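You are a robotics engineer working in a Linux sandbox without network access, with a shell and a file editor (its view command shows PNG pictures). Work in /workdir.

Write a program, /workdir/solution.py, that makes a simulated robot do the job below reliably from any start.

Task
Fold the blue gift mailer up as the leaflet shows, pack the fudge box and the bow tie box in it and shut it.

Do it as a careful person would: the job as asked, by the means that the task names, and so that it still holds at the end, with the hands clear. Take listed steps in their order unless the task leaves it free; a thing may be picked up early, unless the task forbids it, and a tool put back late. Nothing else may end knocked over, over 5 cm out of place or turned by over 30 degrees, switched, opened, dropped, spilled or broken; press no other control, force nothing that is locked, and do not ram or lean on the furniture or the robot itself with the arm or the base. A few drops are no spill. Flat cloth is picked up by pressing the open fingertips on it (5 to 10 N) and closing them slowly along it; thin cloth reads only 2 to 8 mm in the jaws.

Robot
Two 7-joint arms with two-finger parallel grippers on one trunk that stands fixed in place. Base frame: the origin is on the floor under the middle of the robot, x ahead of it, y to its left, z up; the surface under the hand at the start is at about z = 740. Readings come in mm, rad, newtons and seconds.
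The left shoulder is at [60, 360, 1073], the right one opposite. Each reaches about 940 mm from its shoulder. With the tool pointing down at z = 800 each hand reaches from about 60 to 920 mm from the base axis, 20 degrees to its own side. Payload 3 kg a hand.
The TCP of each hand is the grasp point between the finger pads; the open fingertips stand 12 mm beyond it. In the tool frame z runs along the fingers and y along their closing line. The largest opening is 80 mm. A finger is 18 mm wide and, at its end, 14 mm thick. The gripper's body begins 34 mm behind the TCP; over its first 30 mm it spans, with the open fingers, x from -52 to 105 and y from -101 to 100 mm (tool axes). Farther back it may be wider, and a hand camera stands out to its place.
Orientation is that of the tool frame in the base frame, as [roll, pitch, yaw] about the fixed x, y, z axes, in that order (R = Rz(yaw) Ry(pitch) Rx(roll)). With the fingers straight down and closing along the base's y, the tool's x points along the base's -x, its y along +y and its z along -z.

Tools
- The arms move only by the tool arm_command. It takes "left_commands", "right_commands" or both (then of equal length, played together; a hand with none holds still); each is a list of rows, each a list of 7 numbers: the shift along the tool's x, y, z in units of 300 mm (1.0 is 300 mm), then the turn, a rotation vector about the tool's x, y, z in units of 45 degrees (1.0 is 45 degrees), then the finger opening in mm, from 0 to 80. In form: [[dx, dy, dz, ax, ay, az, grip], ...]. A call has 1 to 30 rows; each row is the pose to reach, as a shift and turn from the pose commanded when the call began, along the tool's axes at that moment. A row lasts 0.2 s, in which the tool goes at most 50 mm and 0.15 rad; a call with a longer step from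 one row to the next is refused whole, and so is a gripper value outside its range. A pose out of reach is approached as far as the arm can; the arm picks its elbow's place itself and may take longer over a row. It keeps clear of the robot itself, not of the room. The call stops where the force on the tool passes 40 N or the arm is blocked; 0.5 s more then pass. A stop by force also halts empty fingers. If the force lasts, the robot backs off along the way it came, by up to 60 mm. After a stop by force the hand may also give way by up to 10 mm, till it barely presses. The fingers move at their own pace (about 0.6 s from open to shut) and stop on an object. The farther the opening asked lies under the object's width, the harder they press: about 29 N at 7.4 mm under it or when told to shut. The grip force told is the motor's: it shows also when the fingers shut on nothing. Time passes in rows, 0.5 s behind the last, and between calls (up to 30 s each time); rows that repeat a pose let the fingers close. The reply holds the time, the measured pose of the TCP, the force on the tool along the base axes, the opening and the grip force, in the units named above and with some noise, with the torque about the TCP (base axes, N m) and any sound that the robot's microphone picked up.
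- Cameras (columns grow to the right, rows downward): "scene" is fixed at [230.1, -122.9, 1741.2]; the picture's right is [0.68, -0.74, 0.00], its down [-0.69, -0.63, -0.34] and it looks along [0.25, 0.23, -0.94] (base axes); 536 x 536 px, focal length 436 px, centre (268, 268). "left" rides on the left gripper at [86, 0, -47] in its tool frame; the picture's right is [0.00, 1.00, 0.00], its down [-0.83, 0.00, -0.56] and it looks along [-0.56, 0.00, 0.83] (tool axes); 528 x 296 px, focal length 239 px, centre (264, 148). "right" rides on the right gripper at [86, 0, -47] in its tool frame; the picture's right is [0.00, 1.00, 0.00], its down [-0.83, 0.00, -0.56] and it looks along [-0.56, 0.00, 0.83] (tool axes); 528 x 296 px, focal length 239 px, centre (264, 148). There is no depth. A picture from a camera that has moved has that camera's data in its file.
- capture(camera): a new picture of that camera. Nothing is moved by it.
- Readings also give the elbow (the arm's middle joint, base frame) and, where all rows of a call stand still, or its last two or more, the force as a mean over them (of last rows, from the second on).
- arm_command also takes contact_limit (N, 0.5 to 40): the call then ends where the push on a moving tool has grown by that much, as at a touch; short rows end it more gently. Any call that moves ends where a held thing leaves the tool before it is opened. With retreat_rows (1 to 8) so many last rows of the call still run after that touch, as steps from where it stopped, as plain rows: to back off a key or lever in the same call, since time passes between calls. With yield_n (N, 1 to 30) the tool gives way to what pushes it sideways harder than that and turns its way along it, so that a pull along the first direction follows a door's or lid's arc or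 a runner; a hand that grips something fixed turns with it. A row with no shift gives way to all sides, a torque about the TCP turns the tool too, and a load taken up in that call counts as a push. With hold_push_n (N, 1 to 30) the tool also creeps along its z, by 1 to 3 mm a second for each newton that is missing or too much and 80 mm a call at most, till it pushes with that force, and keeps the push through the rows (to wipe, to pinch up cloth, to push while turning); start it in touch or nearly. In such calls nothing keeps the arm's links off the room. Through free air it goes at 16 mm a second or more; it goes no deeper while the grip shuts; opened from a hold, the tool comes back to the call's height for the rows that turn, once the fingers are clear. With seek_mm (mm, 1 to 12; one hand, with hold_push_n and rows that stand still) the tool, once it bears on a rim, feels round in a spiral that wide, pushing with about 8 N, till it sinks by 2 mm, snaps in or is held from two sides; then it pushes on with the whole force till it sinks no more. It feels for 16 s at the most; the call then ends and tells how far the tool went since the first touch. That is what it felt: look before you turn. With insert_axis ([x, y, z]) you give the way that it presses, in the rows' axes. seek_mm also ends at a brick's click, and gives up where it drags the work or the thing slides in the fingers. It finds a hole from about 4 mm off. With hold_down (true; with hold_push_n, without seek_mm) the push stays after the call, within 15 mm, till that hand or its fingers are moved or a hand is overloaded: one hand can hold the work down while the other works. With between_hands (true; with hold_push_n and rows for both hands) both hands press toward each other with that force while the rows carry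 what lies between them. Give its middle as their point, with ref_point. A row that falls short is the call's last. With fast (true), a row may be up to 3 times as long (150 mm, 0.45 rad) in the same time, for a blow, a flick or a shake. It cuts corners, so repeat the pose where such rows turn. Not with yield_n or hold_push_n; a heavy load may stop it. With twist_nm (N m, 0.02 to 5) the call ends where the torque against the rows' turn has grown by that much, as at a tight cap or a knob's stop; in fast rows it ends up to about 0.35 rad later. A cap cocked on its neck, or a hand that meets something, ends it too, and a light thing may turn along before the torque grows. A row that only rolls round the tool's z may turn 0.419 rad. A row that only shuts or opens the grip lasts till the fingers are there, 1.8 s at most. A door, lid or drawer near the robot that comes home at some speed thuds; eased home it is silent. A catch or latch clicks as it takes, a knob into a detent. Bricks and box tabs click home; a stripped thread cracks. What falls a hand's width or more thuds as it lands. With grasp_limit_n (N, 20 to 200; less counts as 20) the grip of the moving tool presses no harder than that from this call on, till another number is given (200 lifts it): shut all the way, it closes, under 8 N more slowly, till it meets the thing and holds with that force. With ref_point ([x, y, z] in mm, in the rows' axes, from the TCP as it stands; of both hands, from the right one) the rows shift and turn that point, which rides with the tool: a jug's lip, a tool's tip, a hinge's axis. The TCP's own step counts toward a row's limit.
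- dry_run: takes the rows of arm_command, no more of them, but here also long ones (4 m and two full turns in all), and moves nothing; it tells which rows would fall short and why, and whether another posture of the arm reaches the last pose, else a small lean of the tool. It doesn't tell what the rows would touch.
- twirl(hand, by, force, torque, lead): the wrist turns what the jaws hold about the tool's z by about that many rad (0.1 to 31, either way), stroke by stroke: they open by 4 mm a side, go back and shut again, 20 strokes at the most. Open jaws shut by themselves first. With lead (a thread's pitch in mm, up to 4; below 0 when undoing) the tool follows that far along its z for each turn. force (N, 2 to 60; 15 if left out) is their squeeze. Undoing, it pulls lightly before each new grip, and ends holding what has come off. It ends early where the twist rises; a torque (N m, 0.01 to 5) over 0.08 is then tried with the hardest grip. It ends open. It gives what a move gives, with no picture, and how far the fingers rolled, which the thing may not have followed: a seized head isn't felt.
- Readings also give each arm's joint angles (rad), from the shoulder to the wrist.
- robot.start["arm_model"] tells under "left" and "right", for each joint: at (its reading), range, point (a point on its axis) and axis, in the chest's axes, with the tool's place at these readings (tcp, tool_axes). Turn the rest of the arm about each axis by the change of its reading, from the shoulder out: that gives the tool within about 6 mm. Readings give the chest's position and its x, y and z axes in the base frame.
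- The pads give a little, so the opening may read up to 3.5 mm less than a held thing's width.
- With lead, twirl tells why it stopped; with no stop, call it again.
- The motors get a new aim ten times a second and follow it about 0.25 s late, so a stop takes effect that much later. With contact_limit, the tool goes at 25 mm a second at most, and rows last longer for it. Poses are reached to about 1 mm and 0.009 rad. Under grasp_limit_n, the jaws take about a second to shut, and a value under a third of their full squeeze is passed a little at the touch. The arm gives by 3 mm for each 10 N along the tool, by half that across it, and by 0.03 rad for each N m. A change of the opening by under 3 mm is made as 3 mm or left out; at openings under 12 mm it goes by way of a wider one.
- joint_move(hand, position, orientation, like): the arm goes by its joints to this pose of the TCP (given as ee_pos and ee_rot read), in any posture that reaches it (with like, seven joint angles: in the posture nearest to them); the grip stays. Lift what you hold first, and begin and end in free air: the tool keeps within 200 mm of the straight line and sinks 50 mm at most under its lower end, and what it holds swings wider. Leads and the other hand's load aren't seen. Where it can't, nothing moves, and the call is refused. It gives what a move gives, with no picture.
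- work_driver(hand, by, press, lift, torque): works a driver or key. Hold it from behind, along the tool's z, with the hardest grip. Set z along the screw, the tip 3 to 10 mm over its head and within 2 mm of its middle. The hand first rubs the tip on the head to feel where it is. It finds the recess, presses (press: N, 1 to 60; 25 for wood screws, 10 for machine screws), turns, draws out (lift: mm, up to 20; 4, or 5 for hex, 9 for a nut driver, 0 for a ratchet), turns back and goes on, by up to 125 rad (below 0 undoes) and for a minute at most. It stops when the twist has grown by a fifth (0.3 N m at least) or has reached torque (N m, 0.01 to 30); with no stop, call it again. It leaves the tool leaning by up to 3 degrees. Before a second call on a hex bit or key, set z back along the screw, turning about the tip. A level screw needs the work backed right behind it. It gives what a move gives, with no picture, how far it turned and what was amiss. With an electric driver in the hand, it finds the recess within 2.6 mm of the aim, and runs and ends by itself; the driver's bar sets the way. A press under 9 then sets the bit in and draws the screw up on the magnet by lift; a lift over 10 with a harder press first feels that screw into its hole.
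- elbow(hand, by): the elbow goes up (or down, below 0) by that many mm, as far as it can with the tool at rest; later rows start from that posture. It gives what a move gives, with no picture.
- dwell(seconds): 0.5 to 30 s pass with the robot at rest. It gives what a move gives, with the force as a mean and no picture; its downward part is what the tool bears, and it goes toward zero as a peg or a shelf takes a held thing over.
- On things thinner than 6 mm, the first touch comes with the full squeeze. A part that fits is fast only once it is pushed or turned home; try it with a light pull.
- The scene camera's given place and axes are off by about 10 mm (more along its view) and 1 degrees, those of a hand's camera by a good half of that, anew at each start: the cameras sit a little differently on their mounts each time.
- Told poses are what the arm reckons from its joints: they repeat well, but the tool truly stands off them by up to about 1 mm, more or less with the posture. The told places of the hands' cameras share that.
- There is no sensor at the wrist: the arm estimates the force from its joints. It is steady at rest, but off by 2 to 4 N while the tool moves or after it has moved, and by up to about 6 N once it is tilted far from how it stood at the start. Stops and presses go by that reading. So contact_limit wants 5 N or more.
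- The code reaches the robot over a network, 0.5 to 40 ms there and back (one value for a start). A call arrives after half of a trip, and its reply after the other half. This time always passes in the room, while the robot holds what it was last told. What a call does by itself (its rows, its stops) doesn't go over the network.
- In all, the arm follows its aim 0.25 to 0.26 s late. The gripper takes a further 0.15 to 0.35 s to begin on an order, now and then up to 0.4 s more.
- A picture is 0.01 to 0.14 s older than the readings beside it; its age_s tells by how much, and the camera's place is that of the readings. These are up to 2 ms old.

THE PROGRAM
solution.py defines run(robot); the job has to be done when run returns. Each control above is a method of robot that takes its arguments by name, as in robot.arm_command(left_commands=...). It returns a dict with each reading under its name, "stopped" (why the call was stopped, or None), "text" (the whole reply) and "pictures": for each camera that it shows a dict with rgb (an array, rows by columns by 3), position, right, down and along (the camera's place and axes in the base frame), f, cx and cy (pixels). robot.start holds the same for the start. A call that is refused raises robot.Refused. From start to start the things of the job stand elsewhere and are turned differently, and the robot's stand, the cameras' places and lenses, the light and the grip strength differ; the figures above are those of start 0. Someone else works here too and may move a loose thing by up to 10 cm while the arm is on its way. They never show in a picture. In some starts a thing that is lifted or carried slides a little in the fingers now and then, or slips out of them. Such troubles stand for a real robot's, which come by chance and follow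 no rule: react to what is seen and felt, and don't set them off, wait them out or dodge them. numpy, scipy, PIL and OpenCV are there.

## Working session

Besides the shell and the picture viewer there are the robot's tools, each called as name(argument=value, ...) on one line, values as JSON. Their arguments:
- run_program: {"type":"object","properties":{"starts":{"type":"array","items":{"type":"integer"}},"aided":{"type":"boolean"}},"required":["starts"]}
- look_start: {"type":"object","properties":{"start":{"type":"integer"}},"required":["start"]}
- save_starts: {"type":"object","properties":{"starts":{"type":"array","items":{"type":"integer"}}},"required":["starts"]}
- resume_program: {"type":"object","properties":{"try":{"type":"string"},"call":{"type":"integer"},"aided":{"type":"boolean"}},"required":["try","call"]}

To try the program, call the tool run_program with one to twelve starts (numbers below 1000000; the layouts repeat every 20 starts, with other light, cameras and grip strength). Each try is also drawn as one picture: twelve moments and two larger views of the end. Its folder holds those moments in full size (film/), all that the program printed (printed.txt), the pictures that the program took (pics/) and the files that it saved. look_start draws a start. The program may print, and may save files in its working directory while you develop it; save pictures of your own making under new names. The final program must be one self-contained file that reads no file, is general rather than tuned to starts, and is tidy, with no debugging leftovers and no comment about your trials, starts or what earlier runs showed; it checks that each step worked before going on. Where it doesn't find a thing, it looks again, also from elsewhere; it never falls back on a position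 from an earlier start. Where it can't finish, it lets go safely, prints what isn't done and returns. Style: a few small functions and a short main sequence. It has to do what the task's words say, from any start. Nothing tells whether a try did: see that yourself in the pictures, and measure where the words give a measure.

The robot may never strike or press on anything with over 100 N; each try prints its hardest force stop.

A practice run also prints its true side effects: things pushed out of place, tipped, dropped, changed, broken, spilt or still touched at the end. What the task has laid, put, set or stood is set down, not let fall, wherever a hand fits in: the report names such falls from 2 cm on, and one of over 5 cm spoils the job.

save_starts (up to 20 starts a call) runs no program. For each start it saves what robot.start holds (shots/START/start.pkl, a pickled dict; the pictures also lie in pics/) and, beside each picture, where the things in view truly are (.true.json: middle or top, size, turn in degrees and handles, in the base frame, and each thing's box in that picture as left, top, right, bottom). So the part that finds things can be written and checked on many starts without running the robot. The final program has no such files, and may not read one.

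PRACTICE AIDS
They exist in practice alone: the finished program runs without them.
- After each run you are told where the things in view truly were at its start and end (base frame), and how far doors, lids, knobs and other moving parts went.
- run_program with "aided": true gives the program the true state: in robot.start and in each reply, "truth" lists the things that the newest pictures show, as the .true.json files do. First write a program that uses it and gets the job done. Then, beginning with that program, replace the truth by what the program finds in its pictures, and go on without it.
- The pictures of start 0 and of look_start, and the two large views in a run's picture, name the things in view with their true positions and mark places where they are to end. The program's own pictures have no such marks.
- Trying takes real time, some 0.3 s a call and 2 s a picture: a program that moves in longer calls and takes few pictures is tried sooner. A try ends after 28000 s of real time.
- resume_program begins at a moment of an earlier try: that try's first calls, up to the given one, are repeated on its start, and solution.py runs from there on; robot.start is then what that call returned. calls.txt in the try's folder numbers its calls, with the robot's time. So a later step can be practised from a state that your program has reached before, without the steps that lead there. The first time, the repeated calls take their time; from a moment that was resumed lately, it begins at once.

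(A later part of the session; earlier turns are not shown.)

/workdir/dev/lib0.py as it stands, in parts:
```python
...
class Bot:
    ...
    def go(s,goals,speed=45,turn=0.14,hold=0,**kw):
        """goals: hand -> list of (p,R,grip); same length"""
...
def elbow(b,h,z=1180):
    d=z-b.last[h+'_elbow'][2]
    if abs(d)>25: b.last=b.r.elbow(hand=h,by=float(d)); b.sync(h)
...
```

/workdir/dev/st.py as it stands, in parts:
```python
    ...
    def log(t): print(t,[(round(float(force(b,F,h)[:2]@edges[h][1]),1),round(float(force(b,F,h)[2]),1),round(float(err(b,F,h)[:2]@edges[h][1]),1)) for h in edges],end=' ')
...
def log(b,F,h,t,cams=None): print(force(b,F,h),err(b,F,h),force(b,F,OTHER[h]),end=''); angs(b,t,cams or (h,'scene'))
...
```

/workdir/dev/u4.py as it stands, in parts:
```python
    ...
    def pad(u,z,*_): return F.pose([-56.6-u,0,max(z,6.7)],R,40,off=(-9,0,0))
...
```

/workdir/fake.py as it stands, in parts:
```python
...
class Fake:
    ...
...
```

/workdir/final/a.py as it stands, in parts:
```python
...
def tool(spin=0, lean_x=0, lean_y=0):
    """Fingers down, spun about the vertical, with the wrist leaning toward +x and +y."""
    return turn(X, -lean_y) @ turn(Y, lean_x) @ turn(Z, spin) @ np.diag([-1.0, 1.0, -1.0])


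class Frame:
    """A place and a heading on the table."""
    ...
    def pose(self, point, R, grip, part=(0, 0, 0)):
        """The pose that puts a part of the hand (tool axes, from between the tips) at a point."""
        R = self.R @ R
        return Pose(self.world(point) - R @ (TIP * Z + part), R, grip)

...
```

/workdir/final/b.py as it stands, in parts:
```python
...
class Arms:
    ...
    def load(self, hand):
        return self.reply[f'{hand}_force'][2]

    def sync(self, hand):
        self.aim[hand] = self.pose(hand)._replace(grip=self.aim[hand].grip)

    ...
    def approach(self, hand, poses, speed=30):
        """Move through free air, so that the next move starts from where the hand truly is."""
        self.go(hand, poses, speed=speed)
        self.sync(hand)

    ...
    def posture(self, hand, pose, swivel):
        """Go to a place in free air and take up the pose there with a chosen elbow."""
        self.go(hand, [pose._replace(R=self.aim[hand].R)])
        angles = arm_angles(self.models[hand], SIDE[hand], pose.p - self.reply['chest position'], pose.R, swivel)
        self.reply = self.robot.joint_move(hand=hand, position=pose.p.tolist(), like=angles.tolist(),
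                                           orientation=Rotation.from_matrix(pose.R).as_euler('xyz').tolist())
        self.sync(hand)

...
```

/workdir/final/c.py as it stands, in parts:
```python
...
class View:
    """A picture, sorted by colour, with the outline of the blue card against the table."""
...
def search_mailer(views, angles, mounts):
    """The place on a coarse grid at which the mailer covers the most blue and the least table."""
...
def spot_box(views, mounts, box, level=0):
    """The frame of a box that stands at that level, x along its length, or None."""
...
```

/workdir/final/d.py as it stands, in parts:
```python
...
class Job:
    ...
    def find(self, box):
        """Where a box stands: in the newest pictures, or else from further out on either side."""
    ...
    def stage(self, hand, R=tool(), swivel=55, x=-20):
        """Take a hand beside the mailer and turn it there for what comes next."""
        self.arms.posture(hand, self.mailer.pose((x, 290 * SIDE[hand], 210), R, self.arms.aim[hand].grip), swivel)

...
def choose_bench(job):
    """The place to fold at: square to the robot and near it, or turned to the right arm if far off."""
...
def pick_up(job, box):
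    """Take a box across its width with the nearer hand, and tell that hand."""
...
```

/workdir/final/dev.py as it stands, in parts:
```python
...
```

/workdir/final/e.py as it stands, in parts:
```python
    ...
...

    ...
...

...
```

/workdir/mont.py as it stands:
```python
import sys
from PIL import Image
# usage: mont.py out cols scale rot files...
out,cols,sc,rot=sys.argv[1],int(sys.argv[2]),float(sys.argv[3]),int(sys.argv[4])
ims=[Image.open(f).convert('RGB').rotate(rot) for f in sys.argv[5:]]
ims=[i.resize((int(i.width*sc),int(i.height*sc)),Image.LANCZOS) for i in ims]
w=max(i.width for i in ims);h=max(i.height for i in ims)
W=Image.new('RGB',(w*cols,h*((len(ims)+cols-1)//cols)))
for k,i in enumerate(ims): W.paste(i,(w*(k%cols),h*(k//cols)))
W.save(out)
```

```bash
# ---------------------------------------------------------------- front and back walls

def pad_poses(mailer, hinge, outward, spin=0):
    """Poses of the open hand by its outer pad's distance from a hinge, its height and its lean."""
    def pose(reach, height, lean=15):
        R = turn(np.cross(Z, outward), lean) @ tool(spin)
        return mailer.finger((*hinge, 0) + reach * outward + height * Z, R, 80, outward)
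    return pose


def on_face(radius, angle, lean=15):
    """Where the pad's end is when it lies on the outer face of a panel at that angle."""
    cos, sin = cs(angle)
    return radius * cos + HALF_CARD * sin, radius * sin + HALF_CARD * (1 - cos), lean


def under_edge(length, angle, depth, lean=15):
    """Where the pad's end is when a panel's edge rides that far up the leaning pad."""
    if angle > 90 - lean:
        return on_face(length - depth, angle, lean)
    (reach, height, _), (cos, sin) = on_face(length, angle), cs(lean)
    return reach - depth * sin, max(height - depth * cos, 14 * sin + 2), lean


def on_wing(mailer, wing=68, lid=0, back=0, front=0, radius=24, grip=0):
    """The pose that pinches the right wing with the hinges at those angles."""
    cos, sin = cs(wing)
    pose = mailer.pose((186, -LID_Y - radius * cos, HALF_CARD + radius * sin), tool(0, 33, wing - 90), grip)
    for hinge_x, angle in ((FLOOR_X + WALL, lid), (FLOOR_X, back), (-FLOOR_X, front)):
        pose = mailer.swung(pose, hinge_x, -angle)
    return pose


def take_wing(job):
    """Lift the right wing off the table by friction on its edge, stand it up and pinch it."""
    arms, mailer = job.arms, job.mailer
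    pad = pad_poses(mailer, (186, -LID_Y), -Y)
    job.stage('right', x=100)
    pin_from_left(job, 186, 70, 60, 22)
    arms.approach('right', [pad(WING + 8, 90, 3.5), pad(WING + 8, 12, 3.5)])
    arms.go('right', [pad(WING + 8, -2, 3.5)], speed=3)
    table = (arms.pose('right').p - pad(WING + 8, 1, 3.5).p)[2]
    edge = [pad((WING - 6.5) * cos, table + (WING - 2.9) * sin, 3.5) for cos, sin in map(cs, range(0, 46, 3))]
    arms.go('right', [pad(WING + 8, table, 3.5), edge[0]], speed=2)
    arms.go('right', edge[1:], speed=6, hold=8)
    arms.go('right', edge[-3:-7:-2] + [pad(WING + 8, 24, 3.5)], speed=8)
    arms.go('right', [pad(WING + 6, 5)] + [pad(*under_edge(WING, a, 12)) for a in np.linspace(20, 68, 8)], speed=6)
    reach, height, _ = on_face(24, 68)
    arms.go('right', [mailer.finger((186, -LID_Y - reach, height), tool(0, 33, -22), grip, -Y)
                      for grip in (80, 60, 40, 25, 14, 6)] + [on_wing(mailer)], speed=8, rate=0.1)
    pinch(job, 'right')
    arms.let_go('left', back=140)


def crease_walls(job):
    """Crease both walls' hinges with the wing as a handle, so that their edges stand off the table."""
    arms, mailer = job.arms, job.mailer
    take_wing(job)
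    pin(job, 'left', (-82, 35, 3), tool(0, -12), 76, 18)
    arms.go('right', [on_wing(mailer, front=a, back=min(0.45 * a, 7), lid=min(0.25 * a, 3))
                      for a in range(3, 40, 3)], speed=15, hold=10)
    arms.go('right', [on_wing(mailer, front=a) for a in (35, 30, 25, 20)], speed=20)
    arms.let_go('left', back=50)
    arms.go('right', [on_wing(mailer, front=a) for a in (12, 8, 4, 0)], speed=15)
    pin(job, 'left', (15, 40, 3), tool(), 76, 14, edge=0, above=57)
    arms.go('right', [on_wing(mailer, back=a, lid=min(0.4 * a, 6)) for a in range(4, 57, 4)], speed=12)
    arms.go('right', [on_wing(mailer, a, 6, 56) for a in range(62, -7, -6)], speed=12, rate=0.1)
    arms.wait(3)
    arms.go('right', [on_wing(mailer, 5, back=a) for a in (50, 44, 38)], speed=20)
    arms.grip('right', 30)
    arms.go('right', [on_wing(mailer, 5, back=38, radius=75, grip=30)], speed=20)
    arms.shift('right', mailer.R @ (-30, -60, 100))
    job.stage('right', x=100)
    arms.let_go('left')


def raise_back(job):
    """Lift the flap's edge and swing the back wall far over, with the lid as its lever."""
    pin_from_left(job, 0, 178, 76, 16)
    arms, length = job.arms, WALL + LID + FLAP
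    pad = pad_poses(job.look(['right']), (FLOOR_X, 25), X, 90)
    arms.approach('right', [pad(length, 200), pad(length - 10, 80)])
    arms.go('right', [pad(*under_edge(length, a, 18)) for a in range(27, 76, 3)], speed=15)
    arms.go('right', [pad(*on_face(210, a, np.interp(a, (75, 120), (15, 0)))) for a in [*range(80, 145, 4), 147]],
            speed=20)
    arms.wait(SET_SECONDS)
    arms.shift('right', 170 * Z)
    job.release('left')


def raise_front(job):
    """Get the fingers' flanks under the front wall's edge and push it far over."""
    pin_from_left(job, 0, 178, 76, 16)
    arms, mailer = job.arms, job.mailer

    def flank(reach, height, lean=15):
        return mailer.pose((-FLOOR_X - reach, 0, max(height, 6.7)), tool(0, -lean), 40, (-9, 0, 0))

    arms.approach('right', [flank(WALL + 8, 200), flank(WALL + 8, 26)])
    arms.go('right', [flank(WALL + 4, 7)], speed=5)
    arms.go('right', [flank(*under_edge(WALL, a, 10)) for a in np.linspace(14, 75, 10)]
            + [flank(*on_face(52, a)) for a in range(90, 141, 10)], speed=7)
    arms.go('right', [flank(*on_face(52, 144))], speed=3)
    arms.wait(SET_SECONDS)
    arms.go('right', [flank(*on_face(52, a)) for a in (125, 100, 80)] + [flank(28, 55), flank(38, 130)], speed=25)
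    job.release('left')


# ---------------------------------------------------------------- ears

def poker(job, hand):
    """Turn a hand to reach in from its side, and give the pose that puts its far finger at a point."""
    R = tool(90 * SIDE[hand], lean_y=60 * SIDE[hand])
    job.stage(hand, R, 0)
    return lambda x, y, z, grip=80: job.mailer.finger((x, y * SIDE[hand], z), R, grip, X, 6, 6)


def behind_tab(angle, radius):
    """The middle of a finger behind an ear or wing: how far inward of its panel, and out from its hinge."""
    cos, sin = cs(angle)
    return radius * sin - 9.5 * cos, radius * cos + 9.5 * sin


def fold_ears(job, hand):
    """Push in the front ear and then the back ear on one side."""
    hold_front(job, OTHER[hand], 83)
    job.look([hand])
    arms, poke = job.arms, poker(job, hand)

    def ear(end, angle, radius, z, grip=80):
        (inward, out), (cos, sin) = behind_tab(angle, radius), cs(82.5)
        return poke(end * (FLOOR_X + (z * cos - inward) / sin), EAR_Y + out, z, grip)

    def back_ear(angle, grip=4):
        return ear(1, angle, np.interp(angle, (50, 120), (38, 28)), 26, grip)

    arms.approach(hand, [poke(-82, 185, 70), poke(-82, 128, 28)], speed=25)
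    arms.go(hand, [ear(-1, a, np.interp(a, (60, 130), (38, 28)), 28) for a in [*range(0, 131, 10), 135]], speed=8)
    arms.wait(SET_SECONDS)
    arms.go(hand, [ear(-1, a, 30, 28) for a in (110, 80)]
            + [poke(-30, 165, 40), poke(88, 165, 40), poke(88, 128, 26)], speed=25)
    arms.go(hand, [back_ear(a, np.interp(a, (20, 90), (80, 34))) for a in range(0, 91, 10)]
            + [back_ear(100, grip) for grip in (26, 18, 10, 4)], speed=6, hold=2)
    arms.go(hand, [back_ear(a) for a in (110, 120, 130, 135)], speed=8)
    arms.wait(SET_SECONDS)
    arms.go(hand, [back_ear(110), back_ear(80), poke(20, 170, 50, 4)], speed=30)
    job.stage(hand)
    job.release(OTHER[hand], 40)


def straighten_back(job):
    """Push the back wall, which folding its ears has leaned out, forward again by the flap."""
    hold_front(job, 'left', 81)
    mailer = job.look(['right'])

    def flank(angle, radius=210):
        reach, height, _ = on_face(radius, angle)
        return mailer.pose((FLOOR_X + reach, -40, height), tool(), 40, (9, 0, 0))

    start = min(mailer.angles['back'] - 8, 62)
    job.arms.approach('right', [mailer.pose((170, -170, 260), tool(), 40), flank(start, 250), flank(start)], 45)
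    job.arms.go('right', [flank(a) for a in (66, 76, 86, 70)], speed=25)
    job.arms.go('right', [flank(68, 270)])
    job.release('left', 40)


# ---------------------------------------------------------------- side walls

def crease_sides(job):
    """Squeeze both side edges between the hands and lift them, so that they stand off the table."""
    pads = {hand: pad_poses(job.mailer, (0, (BLANK_Y - 60) * s), s * Y) for hand, s in SIDE.items()}

    def both(path, **pace):
        job.arms.move({hand: [pad(*spot, 3.5) for spot in path] for hand, pad in pads.items()}, **pace)

    for hand in HANDS:
        job.stage(hand)
    both([(68, 70), (68, 10)], speed=25)
    for hand in HANDS:
        job.arms.sync(hand)
    both([(68, 0)], speed=4)
    both([(58, -0.5)], speed=2)
    both([(60 * cos + 1.2 * sin - 2, 60 * sin) for cos, sin in map(cs, range(3, 49, 3))], speed=4, hold=8)
    both([(68, 45), (68, 90)], speed=15)


def raise_side(job, hand):
    """Ramp a side's edge up until its three panels stand upright."""
    arms, pad = job.arms, pad_poses(job.mailer, (-12, FLOOR_Y * SIDE[hand]), SIDE[hand] * Y)
    arms.go(hand, [pad(145, 90, 28)])
    arms.approach(hand, [pad(138, 9, 28)], speed=15)
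    arms.go(hand, [pad(*under_edge(124, a, np.interp(a, (7, 30), (9, 16)), np.interp(a, (45, 90), (28, 15))))
                   for a in [*range(7, 26, 3), *range(28, 71, 4), *range(75, 103, 5)]], speed=10)
    arms.wait(2)
    arms.go(hand, [pad(95, 100), pad(110, 150)])


ROLL_X = -18
ROLL_WAY = np.array([(190, 85, 240, 56), (140, 112, 196, 62), (88, 118, 138, 48), (62, 104, 108, 40),
                     (54, 87, 96, 42), (54, 62, 95.5, 36), (62, 42, 95.5, 28),
                     (72, 33, 95.5, 26)])       # y and z of the inner finger, then of the outer


def straddle(mailer, s, inner_y, inner_z, outer_y, outer_z):
    """The pose with one finger on the liner and the other behind the outer wall."""
    grip = np.sqrt((outer_y - inner_y) ** 2 + (inner_z - outer_z) ** 2 - 36) - 6
    lean = np.degrees(np.arctan2(inner_z - outer_z, outer_y - inner_y) - np.arctan2(6, grip + 6))
    return mailer.finger((ROLL_X, s * inner_y, inner_z), tool(lean_y=s * lean), min(grip, 80), -s * Y, 6, 6)


def roll_liner(job, hand, midway=None):
    """Curl the liner over the ears into the tray and clamp the double wall."""
    arms, mailer, s = job.arms, job.mailer, SIDE[hand]
    way = [straddle(mailer, s, *spot) for a, b in zip(ROLL_WAY, ROLL_WAY[1:]) for spot in np.linspace(a, b, 4)[1:]]
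    arms.approach(hand, [straddle(mailer, s, *ROLL_WAY[0] + (0, up, 0, up)) for up in (65, 0)])
    arms.go(hand, way[:6], speed=15, rate=0.08)
    arms.go(hand, way[6:12], speed=8, rate=0.08)
    if midway:
        midway()
    for leg in (way[12:15], way[15:18], way[18:]):
        arms.go(hand, leg, speed=8, rate=0.08)
    arms.go(hand, [mailer.pose((ROLL_X, 88.5 * s, 28), tool(), 15)], speed=3, hold=2)
    arms.go(hand, [mailer.pose((ROLL_X, 89.8 * s, 27), tool(), 6.7)], speed=3, hold=3)


def press_home(job, hand):
    """Press and rock on the clamped wall until its tabs click, then let go with both hands."""
    arms, before = job.arms, job.arms.clicks
    arms.push(hand, 26, [0] * 12)
    for force in (26, 26, 28, 28, 30):
        if arms.clicks - before < 2:
            arms.push(hand, force, [1, 2, 3, 2, 1, 0, -1, -2, -3, -2, -1, 0, 0, 0])
    if arms.clicks == before:
        raise Stuck('the tabs did not click')
    job.release(hand, 20)
    job.release(OTHER[hand], 40)


def swing_held(job, hand, hinge_x, angle):
    """Swing the wall that a hand holds about its hinge."""
    start = job.arms.aim[hand]
    job.arms.go(hand, [job.mailer.swung(start, hinge_x, a) for a in np.linspace(0, angle, 7)[1:]], speed=12)


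def fold_first_side(job):
    """The ears only fit under the rim with both walls upright, so the left hand rights each in turn."""
    hold_flap(job, 'left', 76.5)
    job.look(['right'])
    job.stage('right')
    raise_side(job, 'right')
    roll_liner(job, 'right', lambda: swing_held(job, 'left', FLOOR_X, -16.5))
    drop_flap(job, 'left')
    hold_front(job, 'left', 81)
    swing_held(job, 'left', -FLOOR_X, 10)
    press_home(job, 'right')


def fold_second_side(job):
    hold_front(job, 'right', 88)
    job.look(['left'])
    job.stage('left')
    raise_side(job, 'left')
    roll_liner(job, 'left')
    press_home(job, 'left')


E
cat > final/f.py <<'E'
# ---------------------------------------------------------------- wings and flap

LID_HINGE = np.array([57.0, 0.0, 64.4])


def toward(angle):
    """The direction that leans that far from upright toward the front."""
    cos, sin = cs(angle)
    return np.array([-sin, 0.0, cos])


def on_lid(lid, radius):
    return LID_HINGE + radius * toward(lid) + HALF_CARD * toward(lid - 90)


def fold_wing(job, hand):
    hold_front(job, OTHER[hand], 88.5, y=24, lean=8)
    job.look([hand])
    arms, poke = job.arms, poker(job, hand)

    def wing(angle):
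        inward, out = behind_tab(angle, np.interp(angle, (50, 120), (40, 30)))
        return poke(59 - inward, LID_Y + out, 116)

    arms.approach(hand, [poke(78, 175, 125), poke(78, 122, 116)])
    arms.go(hand, [wing(a) for a in range(0, 141, 10)], speed=8)
    arms.wait(SET_SECONDS)
    arms.go(hand, [wing(110), wing(80), poke(25, 175, 125)], speed=30)
    job.stage(hand)
    job.release(OTHER[hand], 40)


def fold_flap(job):
    """Pinch the flap and fold it while bending the lid back, out of the way for packing."""
    pin_rim(job, 'left')
    arms, mailer = job.arms, job.look(['right'])

    def flap(lid, fold, radius=19, grip=0):
        point = LID_HINGE - 22 * Y + LID * toward(lid) + radius * toward(lid + fold)
        return mailer.pose(point, tool(90, -lid - fold), grip)

    arms.go('right', [flap(-1, 0, 85, 50)])
    arms.approach('right', [flap(-1, 0, grip=50)], speed=20)
    pinch(job, 'right')
    arms.go('right', [flap(*angles) for angles in ((-8, 0), (-16, 0), (-24, 5), (-30, 15), (-36, 30), (-45, 45),
                                                  (-55, 60), (-65, 75), (-75, 90), (-85, 103), (-95, 116))],
            speed=8, rate=0.06)
    arms.wait(SET_SECONDS)
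    arms.grip('right', 30)
    arms.go('right', [flap(-75, 95, 40, 60), flap(-55, 72, 85, 60)], speed=20)
    arms.shift('right', 50 * Z)
    job.release('left')


# ---------------------------------------------------------------- packing and shutting

def pack(job, box, level):
    """Lay a box lengthwise in the tray, as low as the palm can go over the walls."""
    hand = pick_up(job, box)
    arms, s = job.arms, SIDE[hand]
    R, grip = tool(-90 * s, -7), arms.aim[hand].grip
    depth = max(level + box.height - GRIP_DEPTH + 3, 27)
    arms.go(hand, [job.mailer.pose((PACK_X, 220 * s, 30), tool(-90 * s), grip)], speed=20, rate=0.1)
    arms.approach(hand, [job.mailer.pose((PACK_X, y * s, 95), R, grip) for y in (170, 0)], speed=18)
    if lower(job, hand, job.mailer.pose((PACK_X, 0, depth), R, grip)) > 20:
        raise Stuck(f'the {box.name} does not go into the tray')
    arms.grip(hand, box.width + 8)
    arms.shift(hand, 40 * Z, speed=10)
    arms.shift(hand, 170 * Z)


def packed(job, box, level):
    """Whether the box's top shows inside the tray."""
    inside = job.mailer.world(np.mgrid[-50:51:5, -80:81:5, 0:1].reshape(3, -1).T + (level + box.height) * Z)
    seen = [view.at(view.masks[box.colour], view.project(inside, job.mounts[view.camera])) for view in job.views]
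    return sorted(25 * spots.sum() for spots in seen)[-2] > 0.25 * box.length * box.width


def lower_lid(job):
    """Push the lid forward from behind until its wings are well inside."""
    pin_rim(job, 'left')
    arms, mailer = job.arms, job.look(['right'])

    def behind(lid, off=(0, 0, 0)):
        lean = np.interp(lid, (0, 60), (20, 0))
        point = on_lid(lid, 94) if lid > -lean else on_lid(lid, LID) - 15 * toward(-lean)
        return mailer.pose(point + off, tool(0, lean), 50, (9, 0, 0))

    start = mailer.angles['lid']
    arms.approach('right', [behind(start, (20, -120, 130)), behind(start, (40, 0, 100)), behind(start, (24, 0, 0))])
    arms.go('right', [behind(a) for a in np.linspace(start, 78, 16)], speed=10)
    arms.wait(3)
    arms.go('right', [behind(a) for a in (60, 45, 30)] + [behind(30, (0, 0, 70))], speed=25)
    job.release('left')


def shut_lid(job):
    """Cup the lid's front edge to tuck the flap in behind the front wall, then press the lid home."""
    pin_rim(job, 'left')
    arms, mailer = job.arms, job.look(['right'])

    def cup(lid, fold, up=0, grip=48):
        front = LID_HINGE + LID * toward(lid) + 30 * toward(lid + fold) + HALF_CARD * toward(lid + fold - 90)
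        depth = (on_lid(lid, 0) - front) @ toward(lid - 90)
        lean = lid - np.degrees(np.arccos(depth / grip))
        return mailer.finger(front - 18 * Y + up * Z, tool(90, -lean), grip, -X)

    lid, fold = min(mailer.angles['lid'], 48), mailer.angles['flap']
    arms.approach('right', [cup(lid, fold, 50), cup(lid, fold, 6)])
    arms.go('right', [cup(*angles) for angles in ((50, 80), (52, 100), (54, 117), (61, 116), (68, 111))],
            speed=5, rate=0.05)
    arms.go('right', [mailer.finger(on_lid(lid, 72) - 18 * Y, tool(90, -lean), 60, X)
                      for lid, lean in ((74, 10), (82, 2), (87, -4), (92.3, -4))], speed=4, rate=0.05)
    arms.wait(SET_SECONDS)
    arms.shift('right', 120 * Z, speed=20)
    job.release('left')


# ---------------------------------------------------------------- the job

Step = namedtuple('Step', 'name action args folds check', defaults=((), {}, None))


def side_folds(side):
    folds = {f'{side} {part}': 89 for part in ('wall', 'rim', 'liner', 'front ear', 'back ear')}
    return {**folds, 'front': 88, 'back': 88}


STEPS = [
    Step('lay the blank straight', make_room, check=on_bench),
    Step('crease the front and back walls', crease_walls, (), {'front': 13, 'back': 27, 'right wing': 15}),
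    Step('fold the back wall up', raise_back, (), {'back': 76}),
    Step('fold the front wall up', raise_front, (), {'front': 81}),
    Step('fold the right ears in', fold_ears, ('right',), {'right front ear': 80, 'right back ear': 78, 'back': 70}),
    Step('fold the left ears in', fold_ears, ('left',), {'left front ear': 80, 'left back ear': 78, 'back': 66}),
    Step('crease the sides', crease_sides, (), {'left rim': 10, 'right rim': 10, 'left liner': 10, 'right liner': 10}),
    Step('straighten the back wall', straighten_back, (), {'back': 77}),
    Step('fold and lock the right side', fold_first_side, (), side_folds('right')),
    Step('fold and lock the left side', fold_second_side, (), side_folds('left')),
    Step('fold the left wing', fold_wing, ('left',), {'left wing': 85}),
    Step('fold the right wing', fold_wing, ('right',), {'right wing': 85}),
    Step('fold the flap', fold_flap, (), {'lid': -55, 'flap': 64}),
    Step('pack the fudge box', pack, (FUDGE, 3), check=packed),
    Step('pack the bow tie box', pack, (BOW_TIE, 3 + FUDGE.height), check=packed),
    Step('lower the lid', lower_lid, (), {'lid': 39}),
    Step('shut the lid', shut_lid, (), {'lid': 90, 'flap': 89}),
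]


def worked(job, step):
    if step.check:
        return step.check(job, *step.args)
    return all(abs(job.mailer.angles[name] - angle) < 15 for name, angle in step.folds.items())


def clear_hands(job):
    """Let go of whatever the hands hold and take them up, as far as that can be done."""
    for hand in reversed(HANDS):
        try:
            job.arms.sync(hand)
            job.arms.let_go(hand, min(job.arms.pose(hand).grip + 15, 80))
            if job.mailer:
                job.stage(hand)
        except (Stuck, job.robot.Refused) as why:
            print(f'The {hand} hand is hindered: {why}')


def carry_out(job, step):
    """Do a step and look at the result, up to three times."""
    for _ in range(3):
        try:
            step.action(job, *step.args)
        except (Stuck, job.robot.Refused) as why:
            print(f'Trouble while trying to {step.name}: {why}')
            clear_hands(job)
        job.look(folds=step.folds)
        if worked(job, step):
            return
    raise Stuck(f'could not {step.name}')


def run(robot):
    job, steps = Job(robot), list(STEPS)
    try:
        job.survey()
        job.bench = choose_bench(job)
        while steps:
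            carry_out(job, steps[0])
            steps.pop(0)
        print('The mailer is folded, packed and shut.')
    except (Stuck, robot.Refused) as why:
        clear_hands(job)
        print(f'Stopped: {why}. Not done: ' + ', '.join(step.name for step in steps) + '.')
E
sed -i "s/^SET_SECONDS = 4.0 .*/&\nGRIP_DEPTH = 11.0               # how far the fingertips reach down a box's side\nWORK_ROOM = 310.0               # what the hands need to either side of the mailer\nPACK_X = -11.0                  # where the boxes go in the tray/" final/a.py
cat > final/dev.py <<'E'


# ---- development tail
import pickle, sys
_L = open('log.txt', 'w'); _T = {}; _N = [0]
def L(*a): print(*a, file=_L, flush=True)
_NAMES = {'front wall': 'front', 'back wall': 'back', 'lid': 'lid', 'tuck flap': 'flap'}
for _s in HANDS:
    _NAMES.update({f'{_s} {a}': f'{_s} {b}' for a, b in (('front ear',) * 2, ('back ear',) * 2, ('lid wing', 'wing'), ('outer wall', 'wall'), ('wall top', 'rim'), ('inner wall', 'liner'))})
def _sh(n): w = n.split(); return n[:2] if len(w) == 1 else w[0][0].upper() + (w[1][0] + 'e' if len(w) == 3 else w[1][:2])
class _R:
    def __init__(s, r): s.r = r; s.start = r.start; s.Refused = r.Refused; s.n = CALL0
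    def __getattr__(s, k):
        def f(**kw):
            out = getattr(s.r, k)(**kw); s.n += 1
            if k == 'capture': _T.update({t['name'].replace('blue gift mailer ', ''): t for t in out.get('truth', [])})
            else:
                fr = sys._getframe(1); who = []
                while fr and fr.f_code.co_name not in ('carry_out', 'run'):
                    if fr.f_code.co_name not in ('send', 'move', 'go'): who.append(f'{fr.f_code.co_name}:{fr.f_lineno}')
                    fr = fr.f_back
                L('  #', s.n, '<'.join(who[:3]), ' '.join(f"{h[0]}{np.round(out[h + '_force']).astype(int).tolist()}w{out[h + '_width']:.0f}" for h in HANDS), out.get('heard') or '', (out['stopped'] or '')[:90])
                if PEEK and any(w.split(':')[0] in PEEK for w in who):
                    _T.clear(); [s.capture(camera=c) for c in PEEK_CAMS]; L('  peek', _truth())
            return out
        return f
def _truth():
    m = _T.get('blue gift mailer')
    return (f"{m['centre'][:2]} {m['yaw'] + 90:.0f} t{m['tilt']} " if m else '') + ' '.join(f"{_sh(_NAMES[n])}={t['now']:.0f}" for n, t in sorted(_T.items()) if 'now' in t and abs(t['now']) > 1.5)
_cap, _loc, _fit, _carry = Job.capture, Job.locate, fit_mailer, carry_out
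_U = []
def fit_mailer(*a, **k): r = _fit(*a, **k); _U.append(round(float(r[2]), 2)); return r
def _capture(s, *c): _T.clear(); return _cap(s, *c)
def _locate(s, folds):
    prior = (s.mailer.place, dict(s.mailer.angles)); _U.clear(); ok = _loc(s, folds); m = _T.get('blue gift mailer'); A = s.mailer.angles
    if m: L(' look', s.robot.n, _U, 'err', np.round(s.mailer.place - np.r_[m['centre'][:2], m['yaw'] + 90], 1).tolist(), _truth(), '| off:', ' '.join(f"{_sh(_NAMES[n])}{A[_NAMES[n]] - t['now']:+.0f}" for n, t in sorted(_T.items()) if 'now' in t and abs(A[_NAMES[n]] - t['now']) > 3))
    else: L(' look', s.robot.n, _U, np.round(s.mailer.place, 1).tolist(), ' '.join(f'{_sh(n)}={a:.0f}' for n, a in A.items() if abs(a - prior[1][n]) > 2.5 or n in folds))
    pickle.dump(dict(pics={v.camera: v.picture for v in s.views} if KEEP else None, prior=prior, folds=folds, truth=dict(_T), mounts=s.mounts, place=s.mailer.place, angles=A, bench=s.bench and s.bench.place, models=s.arms.models), open(f'look{s.robot.n:04d}.pkl', 'wb'))
    return ok
Job.capture, Job.locate = _capture, _locate
_clear = clear_hands
class _End(BaseException): pass
def clear_hands(job):
    L('TROUBLE', str(sys.exc_info()[1])[:200]); job.capture('scene', 'left', 'right'); L('  ', _truth())
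    if HALT: raise _End()
    _clear(job)
_worked = worked
def worked(job, step):
    ok = _worked(job, step); L('STEP', STEPS.index(step), step.name, 'ok' if ok else 'FAILED', 'call', job.robot.n, 't', round(job.arms.reply['clock']))
    if HALT and not ok: print('failed', step.name); raise _End()
    return ok
def run(robot):
    robot = _R(robot)
    if STATE:
        robot.start = dict(robot.dwell(seconds=.5), arm_model=STATE['models'])
    job = Job(robot)
    try:
        if STATE:
            job.mounts = {k: np.array(v) for k, v in STATE['mounts'].items()}; job.mailer = Mailer(STATE['place'], STATE['angles']); job.bench = Frame(*STATE['bench']); job.look()
        else:
            job.survey(); job.bench = choose_bench(job); L('survey', _U, 'bench', job.bench.place.round(), {k: v.round(1).tolist() for k, v in job.mounts.items()}); job.locate({})
        for step in STEPS[FIRST:LAST]: _carry(job, step)
        print('done')
    except _End: pass
    except (Stuck, robot.Refused) as why:
        print('Stopped:', why); L('STOPPED', why)
        if not HALT: _clear(job)
E
cat > build.py <<'E'
"""build.py [key=value ...] : FIRST LAST HALT KEEP PEEK PEEK_CAMS FROM=run:call ; 'final' builds without the tail"""
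import sys,pickle,glob,numpy as np,py_compile
src=''.join(open(f'/workdir/final/{p}.py').read() for p in 'abcdef')
if 'final' not in sys.argv:
    o=dict(FIRST=0,LAST=99,HALT=1,KEEP=1,PEEK=(),PEEK_CAMS=('scene',),STATE=None,CALL0=0)
    for a in sys.argv[1:]:
        k,v=a.split('=')
        if k=='FROM':
            r,c=v.split(':'); d=pickle.load(open(glob.glob(f'/workdir/runs/{r}*/look{int(c):04d}.pkl')[0],'rb')); o['CALL0']=int(c)
            o['STATE']=dict(mounts={k:v.tolist() for k,v in d['mounts'].items()},place=d['place'].tolist(),angles={k:float(v) for k,v in d['angles'].items()},bench=d['bench'].tolist(),models=d['models'])
        else: o[k]=tuple(v.split(',')) if k.startswith('PEEK') else int(v)
    src+='\n'+'; '.join(f'{k}={v!r}' for k,v in o.items())+open('/workdir/final/dev.py').read()
open('/workdir/solution.py','w').write(src); py_compile.compile('/workdir/solution.py',doraise=True)
E
cat > fake.py <<'E'
"""dry run of all steps on a kinematic stand-in: python errors, reach, floor room"""
import sys
exec(''.join(open(f'/workdir/final/{p}.py').read() for p in 'abcdef'))
import pickle; sys.path.insert(0,'dev'); import model
np.set_printoptions(precision=1,suppress=True,linewidth=200)
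S=pickle.load(open('shots/12/start.pkl','rb'))
class Fake:
    class Refused(Exception): pass
    def __init__(s): s.start=S; s.r=dict(S); s.log=[]
    def get(s,h): return np.array(s.r[h+'_ee_pos']),Rotation.from_euler('xyz',s.r[h+'_ee_rot']).as_matrix()
    def put(s,h,p,R,g):
        s.r=dict(s.r); s.r[h+'_ee_pos']=p; s.r[h+'_ee_rot']=Rotation.from_matrix(R).as_euler('xyz'); s.r[h+'_width']=g
    def rec(s): s.log.append({h:(*s.get(h),s.r[h+'_width']) for h in HANDS})
    def arm_command(s,**k):
        st={h:s.get(h) for h in HANDS if h+'_commands' in k}; n=len(k[next(iter(st))+'_commands']); assert 0<n<=30,n
        for i in range(n):
            for h,(p,R) in st.items():
                r=np.array(k[h+'_commands'][i]); a,A=s.get(h); b,B=p+R@r[:3]*300,R@turn(r[3:6],45); assert np.linalg.norm(b-a)<=50 and np.linalg.norm(rotvec(A.T@B))<=.15 and 0<=r[6]<=80
                s.put(h,b,B,{0:2.9,39:44,44:49}.get(r[6],r[6]))
            s.rec()
        s.r['heard']='click, click' if 'hold_push_n' in k else None; return s.r
    def dwell(s,**k): return s.r
    def joint_move(s,hand,position,orientation,like):
        R=Rotation.from_euler('xyz',orientation).as_matrix(); e=arm_points(S['arm_model'][hand],like)[0]+S['chest position']-position
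        if np.linalg.norm(e)>3: print('  ik miss',hand,e)
        s.put(hand,np.array(position),R,s.r[hand+'_width']); return s.r
Arms.bear=lambda *a,**k:None; Job.capture=lambda *a:None; Job.locate=lambda *a:True
Job.find=lambda s,box:Frame(*s.bench.world((0,350*(1 if box is BOW_TIE else -1),0))[:2],40)
def main(place,start=None):
    f=Fake(); job=Job(f); job.bench=Frame(*place); job.mailer=Mailer(start or np.add(place,(20,0,0))); job.look(); print(place,start)
    for st in STEPS[:1 if start else 99]:
        f.log=[]; st.action(job,*st.args); job.mailer=Mailer(place,{**job.mailer.angles,**st.folds}); job.look()
        reach={h:max(np.linalg.norm(l[h][0]-210*l[h][1][:,2]-(60,360*SIDE[h],1073)) for l in f.log) for h in HANDS}; room=0; low=99; hh=[]
        for l in f.log:
            for h in HANDS:
                for n,v in model.hand(l[h][2]).items():
                    P=job.bench.local(v@l[h][1].T+l[h][0]); room=max([room,*np.abs(P[P[:,2]<26,1])])
                    if n[0]!='f': low=min(low,P[:,2].min())
        if 'hh' in sys.argv:
            for l in f.log[::3]:
                if np.linalg.norm(l['left'][0]-l['right'][0])<330: hh+=[r for r in model.report(l['left'],None,l['right'],8) if '/H.' in r]
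        print(f"  {st.name[:28]:28} reach {reach['left']:.0f} {reach['right']:.0f} room {room:.0f} low {low:.0f}",sorted(hh,key=lambda r:int(r.split()[1]))[:2])
if __name__=='__main__':
    main((535,-50,-12)); main((535,-50,-12),(628,-5,-66)); main((425,0,0),(419,-171,32))
    for h in HANDS:
        print(h,[(sp,round(arm_angles(S['arm_model'][h],SIDE[h],np.array([450,330*SIDE[h],-250]),tool(sp),55)[6],1)) for sp in (-120,-60,0,60,120)])
E
time python3 fake.py hh
```

```text
32 49.1 s arm_command
33 50.6 s elbow
--
92 134.5 s arm_command
93 136.2 s elbow
(535, -50, -12) None
  lay the blank straight       reach 575 527 room 412 low 46 []
  crease the front and back wa reach 762 769 room 238 low 14 ['wrist/H.body 8']
  fold the back wall up        reach 566 829 room 274 low 19 []
  fold the front wall up       reach 566 520 room 274 low 19 []
  fold the right ears in       reach 538 493 room 236 low 7 []
  fold the left ears in        reach 625 488 room 236 low 7 []
  crease the sides             reach 571 488 room 246 low 42 []
  straighten the back wall     reach 537 708 room 0 low 47 []
  fold and lock the right side reach 739 501 room 301 low 23 ['block/H.body 7', 'block/H.body 7']
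  fold and lock the left side  reach 579 474 room 301 low 23 ['body/H.block 8', 'body/H.block 9']
  fold the left wing           reach 593 488 room 0 low 85 []
  fold the right wing          reach 550 471 room 0 low 85 []
  fold the flap                reach 579 696 room 0 low 36 []
  pack the fudge box           reach 532 555 room 390 low 53 ['body/H.wrist 6', 'body/H.wrist 7']
  pack the bow tie box         reach 608 485 room 390 low 53 []
  lower the lid                reach 579 783 room 0 low 36 ['cam/H.body 12', 'cam/H.body 12']
  shut the lid                 reach 579 589 room 0 low 36 []
(535, -50, -12) (628, -5, -66)
  lay the blank straight       reach 728 563 room 412 low 46 []
(425, 0, 0) (419, -171, 32)
  lay the blank straight       reach 510 438 room 490 low 46 []
left [(-120, np.float64(-1.1)), (-60, np.float64(-0.1)), (0, np.float64(1.0)), (60, np.float64(2.0)), (120, np.float64(-3.2))]
right [(-120, np.float64(-3.2)), (-60, np.float64(2.0)), (0, np.float64(1.0)), (60, np.float64(-0.1)), (120, np.float64(-1.1))]
real	0m19.905s
user	0m31.748s
sys	0m2.239s
```

```bash
cd /workdir; cat > sub.py <<'E'
def sub(f,*pairs):
    p=f'/workdir/final/{f}.py'; s=open(p).read()
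    for a,b in zip(pairs[::2],pairs[1::2]):
        assert s.count(a)==1,(s.count(a),a); s=s.replace(a,b)
    open(p,'w').write(s)
E
python3 - <<'E'
from sub import sub
sub('b','''    def let_go(self''','''    def bend_wrist(self, hand):
        """Lower the elbow if the wrist is nearly straight, where it would follow poorly."""
        if self.reply[f'{hand}_joint angles'][5] < 0.7:
            self.reply = self.robot.elbow(hand=hand, by=-120.0)
            self.sync(hand)

    def let_go(self''')
sub('d',"self.arms.posture(hand, self.mailer.pose((x, 290","self.arms.posture(hand, self.bench.pose((x, 290",
"    job.arms.approach(hand, [at(above), at(11)])\n","    job.arms.go(hand, [at(above)], speed=35)\n    job.arms.bend_wrist(hand)\n    job.arms.approach(hand, [at(11)])\n",
"middle = -30 * SIDE","middle = -60 * SIDE","before, spot = spot, job.find(box)","spot = job.find(box)",
"Frame(x, -50 * far, -12 * far)","Frame(x, -65 * far, -14 * far)",
"def make_room(job):\n","def make_room(job):\n    for hand in HANDS:\n        job.stage(hand)\n")
sub('e',"(FLOOR_X, 25), X, 90)","(FLOOR_X, 10), X, 90)","[pad(length, 200), pad(length - 10, 80)]","[pad(length - 10, 190), pad(length - 10, 80)]",
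"    arms.approach('right', [flank(WALL + 8, 200), flank(WALL + 8, 26)])\n","    arms.go('right', [flank(WALL + 8, 150)])\n    arms.bend_wrist('right')\n    arms.approach('right', [flank(WALL + 8, 26)])\n")
sub('f',"    hand = pick_up(job, box)\n    arms, s","    for hand in HANDS:\n        job.stage(hand)\n    hand = pick_up(job, box)\n    arms, s",
"mailer.pose(point + off, tool(0, lean)","mailer.pose(point - 10 * Y + off, tool(0, lean)","if job.mailer:","if job.bench:")
E
cat > /tmp/t2.py <<'E'
import sys,pickle,json,glob,time
exec(''.join(open(f'/workdir/final/{p}.py').read() for p in 'abcdef'))
np.set_printoptions(precision=1,suppress=True,linewidth=200)
class J: pass
for i in range(20):
    s=pickle.load(open(f'shots/{i}/start.pkl','rb')); T={}
    for f in glob.glob(f'shots/{i}/**/*.true.json',recursive=True):
        d=json.load(open(f))
        for t in (d if isinstance(d,list) else d.get('things',[])): T[t['name']]=t
    V=[View(c,s['pictures'][c]) for c in MOUNT_ERROR]; M={c:np.zeros(6) for c in MOUNT_ERROR}
    f,M,u=fit_mailer(V,search_mailer(V,{},M),{},M,True); j=J(); j.views=V; j.mounts=M; j.mailer=f; o=[]
    for b in (FUDGE,BOW_TIE):
        sp=spot_box(V,M,b); t=T[b.name]; o.append(sp and np.r_[sp.place[:2]-t['centre'][:2],(sp.place[2]-t['yaw']+90)%180-90].round())
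    print(i,choose_bench(j).place.round(),*o,end=' | ')
E
python3 /tmp/t2.py
python3 build.py
```

```text
0 [450.  -0.  -0.] [18.  1. -7.] [-0. -5.  1.] | 1 [450.  -0.  -0.] [3. 6. 1.] [ 1. -2. -3.] | 2 [450.  -0.  -0.] [-4.  3.  0.] [-2. -7.  0.] | 3 [425.  -0.  -0.] [426. 161. -57.] [-3.  3.  1.] | 4 [425.  -0.  -0.] [15. -8. -2.] [ 1. -5.  0.] | 5 [445.  -0.  -0.] [3. 1. 0.] [ 4. -7.  0.] | 6 [450.  -0.  -0.] [0. 2. 2.] [-2. -3.  1.] | 7 [450.  -0.  -0.] None [ 7. -1. -1.] | 8 [429.  -0.  -0.] [-3.  3.  1.] [ 0. -4. -0.] | 9 [518. -52. -11.] [-3.  3.  1.] [-8. -3.  1.] | 10 [450.  -0.  -0.] [4. 7. 0.] [11. -1. 11.] | 11 [425.  -0.  -0.] [-3.  9. -0.] [-4. -2. -1.] | 12 [450.  -0.  -0.] [-1.  5. -0.] [ 1. -1.  0.] | 13 [450.  -0.  -0.] [ 2. -2.  0.] [-3. -4. -0.] | 14 [429.  -0.  -0.] [184. 933.  87.] [ 2. -8. -1.] | 15 [443.  -0.  -0.] [ 2.  5. -0.] [15. -2.  9.] | 16 [450.  -0.  -0.] [  46. -269.  -15.] [ 2. -1. -0.] | 17 [522. -55. -12.] [-3.  3. -0.] [ 2. -3.  1.] | 18 [446.  -0.  -0.] [5. 7. 1.] [ 7. -7.  1.] | 19 [450.  -0.  -0.] [424.  43. -72.] [ 6. -3.  2.] | 
```

run_program(starts=[12], aided=true)

```text
start 12: the program ran to its end; ended at 41 s after 35 calls; force stops 0; side effects: none; picture: runs/081_start12/film.png
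truly, at the start (base frame, mm): blue gift mailer middle [453.0, 1.0, 741.0], turned -92.0 degrees; fudge box middle [481.0, -343.0, 749.0], turned 102.0 degrees; blue gift mailer inside top [457.0, 1.0, 743.0], turned -92.0 degrees; bow tie box middle [493.0, 328.0, 749.0], turned 135.0 degrees; blue gift mailer left inner wall middle [459.0, 195.0, 741.0], turned to 0.0 degrees (shut 90.0, open 0.0); blue gift mailer left back ear middle [543.0, 114.0, 741.0], turned to 0.0 degrees (shut 90.0, open 0.0); blue gift mailer left wall top middle [458.0, 161.0, 741.0], turned to 0.0 degrees (shut 90.0, open 0.0); blue gift mailer left outer wall middle [457.0, 126.0, 741.0], turned to -0.0 degrees (shut 90.0, open 0.0); blue gift mailer right inner wall middle [448.0, -193.0, 741.0], turned to 0.0 degrees (shut 90.0, open 0.0); blue gift mailer left lid wing middle [631.0, 101.0, 741.0], turned to 0.0 degrees (shut 90.0, open 0.0); blue gift mailer right lid wing middle [625.0, -109.0, 741.0], turned to 0.0 degrees (shut 90.0, open 0.0); blue gift mailer right back ear middle [537.0, -116.0, 741.0], turned to 0.0 degrees (shut 90.0, open 0.0); blue gift mailer right wall top middle [449.0, -159.0, 741.0], turned to 0.0 degrees (shut 90.0, open 0.0); blue gift mailer right outer wall middle [450.0, -124.0, 741.0], turned to -0.0 degrees (shut 90.0, open 0.0); blue gift mailer left front ear middle [370.0, 118.0, 741.0], turned to -0.0 degrees (shut 90.0, open 0.0); blue gift mailer back wall middle [541.0, -1.0, 741.0], turned to -0.0 degrees (shut 90.0, open 0.0)
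truly, at the end (base frame, mm): blue gift mailer middle [453.0, 1.0, 741.0], turned -92.0 degrees; fudge box middle [481.0, -343.0, 749.0], turned 102.0 degrees; blue gift mailer inside top [457.0, 1.0, 743.0], turned -92.0 degrees; bow tie box middle [493.0, 328.0, 749.0], turned 135.0 degrees; blue gift mailer right lid wing middle [625.0, -109.0, 741.0], turned to 0.0 degrees (shut 90.0, open 0.0); blue gift mailer right back ear middle [537.0, -116.0, 741.0], turned to 0.0 degrees (shut 90.0, open 0.0); blue gift mailer lid middle [628.0, -4.0, 741.0], turned to -0.0 degrees (shut 90.0, open 0.0); blue gift mailer back wall middle [541.0, -1.0, 741.0], turned to -0.0 degrees (shut 90.0, open 0.0); blue gift mailer right outer wall middle [450.0, -124.0, 741.0], turned to -0.0 degrees (shut 90.0, open 0.0); blue gift mailer right wall top middle [449.0, -159.0, 741.0], turned to 0.0 degrees (shut 90.0, open 0.0); blue gift mailer right inner wall middle [448.0, -193.0, 741.0], turned to 0.0 degrees (shut 90.0, open 0.0); blue gift mailer tuck flap middle [710.0, -6.0, 741.0], turned to 0.0 degrees (shut 90.0, open 0.0); blue gift mailer right front ear middle [363.0, -111.0, 741.0], turned to -0.0 degrees (shut 90.0, open 0.0); blue gift mailer left lid wing middle [631.0, 101.0, 741.0], turned to 0.0 degrees (shut 90.0, open 0.0); blue gift mailer left back ear middle [543.0, 114.0, 741.0], turned to 0.0 degrees (shut 90.0, open 0.0); blue gift mailer front wall middle [366.0, 4.0, 741.0], turned to 0.0 degrees (shut 90.0, open 0.0)
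truly, parts that move: blue gift mailer left inner wall turns from 90 (shut) to 0 (open) degrees: 0 at the start, 0 to 0 on the way, 0 at the end; blue gift mailer left back ear turns from 90 (shut) to 0 (open) degrees: 0 at the start, 0 to 0 on the way, 0 at the end; blue gift mailer left wall top turns from 90 (shut) to 0 (open) degrees: 0 at the start, 0 to 0 on the way, 0 at the end; blue gift mailer left outer wall turns from 90 (shut) to 0 (open) degrees: -0 at the start, -0 to -0 on the way, -0 at the end; blue gift mailer right inner wall turns from 90 (shut) to 0 (open) degrees: 0 at the start, 0 to 0 on the way, 0 at the end; blue gift mailer left lid wing turns from 90 (shut) to 0 (open) degrees: 0 at the start, 0 to 0 on the way, 0 at the end; blue gift mailer right lid wing turns from 90 (shut) to 0 (open) degrees: 0 at the start, 0 to 0 on the way, 0 at the end; blue gift mailer right back ear turns from 90 (shut) to 0 (open) degrees: 0 at the start, 0 to 0 on the way, 0 at the end
Trouble while trying to lay the blank straight: the fudge box does not stay in one place
```

```bash
cd /workdir; grep -v '#' runs/081_start12/log.txt; ls runs/081_start12/pics/*.png | xargs -n1 basename | tr '\n' ' '; cd runs/081_start12/pics; python3 ../../../mont.py /tmp/m.png 2 1 0 $(ls *_right.png | sed -n '4p;5p;6p') $(ls *_left.png | sed -n '4p')
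```

```text
survey [0.02] bench [450.  -0.  -0.] {'scene': [-1.7, 2.5, 6.6, -0.4, -0.2, 0.4], 'left': [-4.0, -4.9, 9.5, 0.2, 0.0, 0.8], 'right': [0.5, 5.2, -3.7, 0.0, -0.4, 0.4]}
 look 10 [0.03] err [-0.4, 1.0, 0.0] [453.0, 1.0] -2 t0  | off: 
TROUBLE the fudge box does not stay in one place
   [453.0, 1.0] -2 t0 
000_left.png 000_right.png 000_scene.png 002_left.png 003_right.png 006_left.png 007_right.png 009_left.png 010_right.png 011_scene.png 019_scene.png 020_left.png 022_scene.png 023_right.png 025_scene.png 026_right.png 028_scene.png 029_right.png 031_scene.png 032_right.png 034_scene.png 035_right.png 036_scene.png 037_left.png 038_right.png 
```

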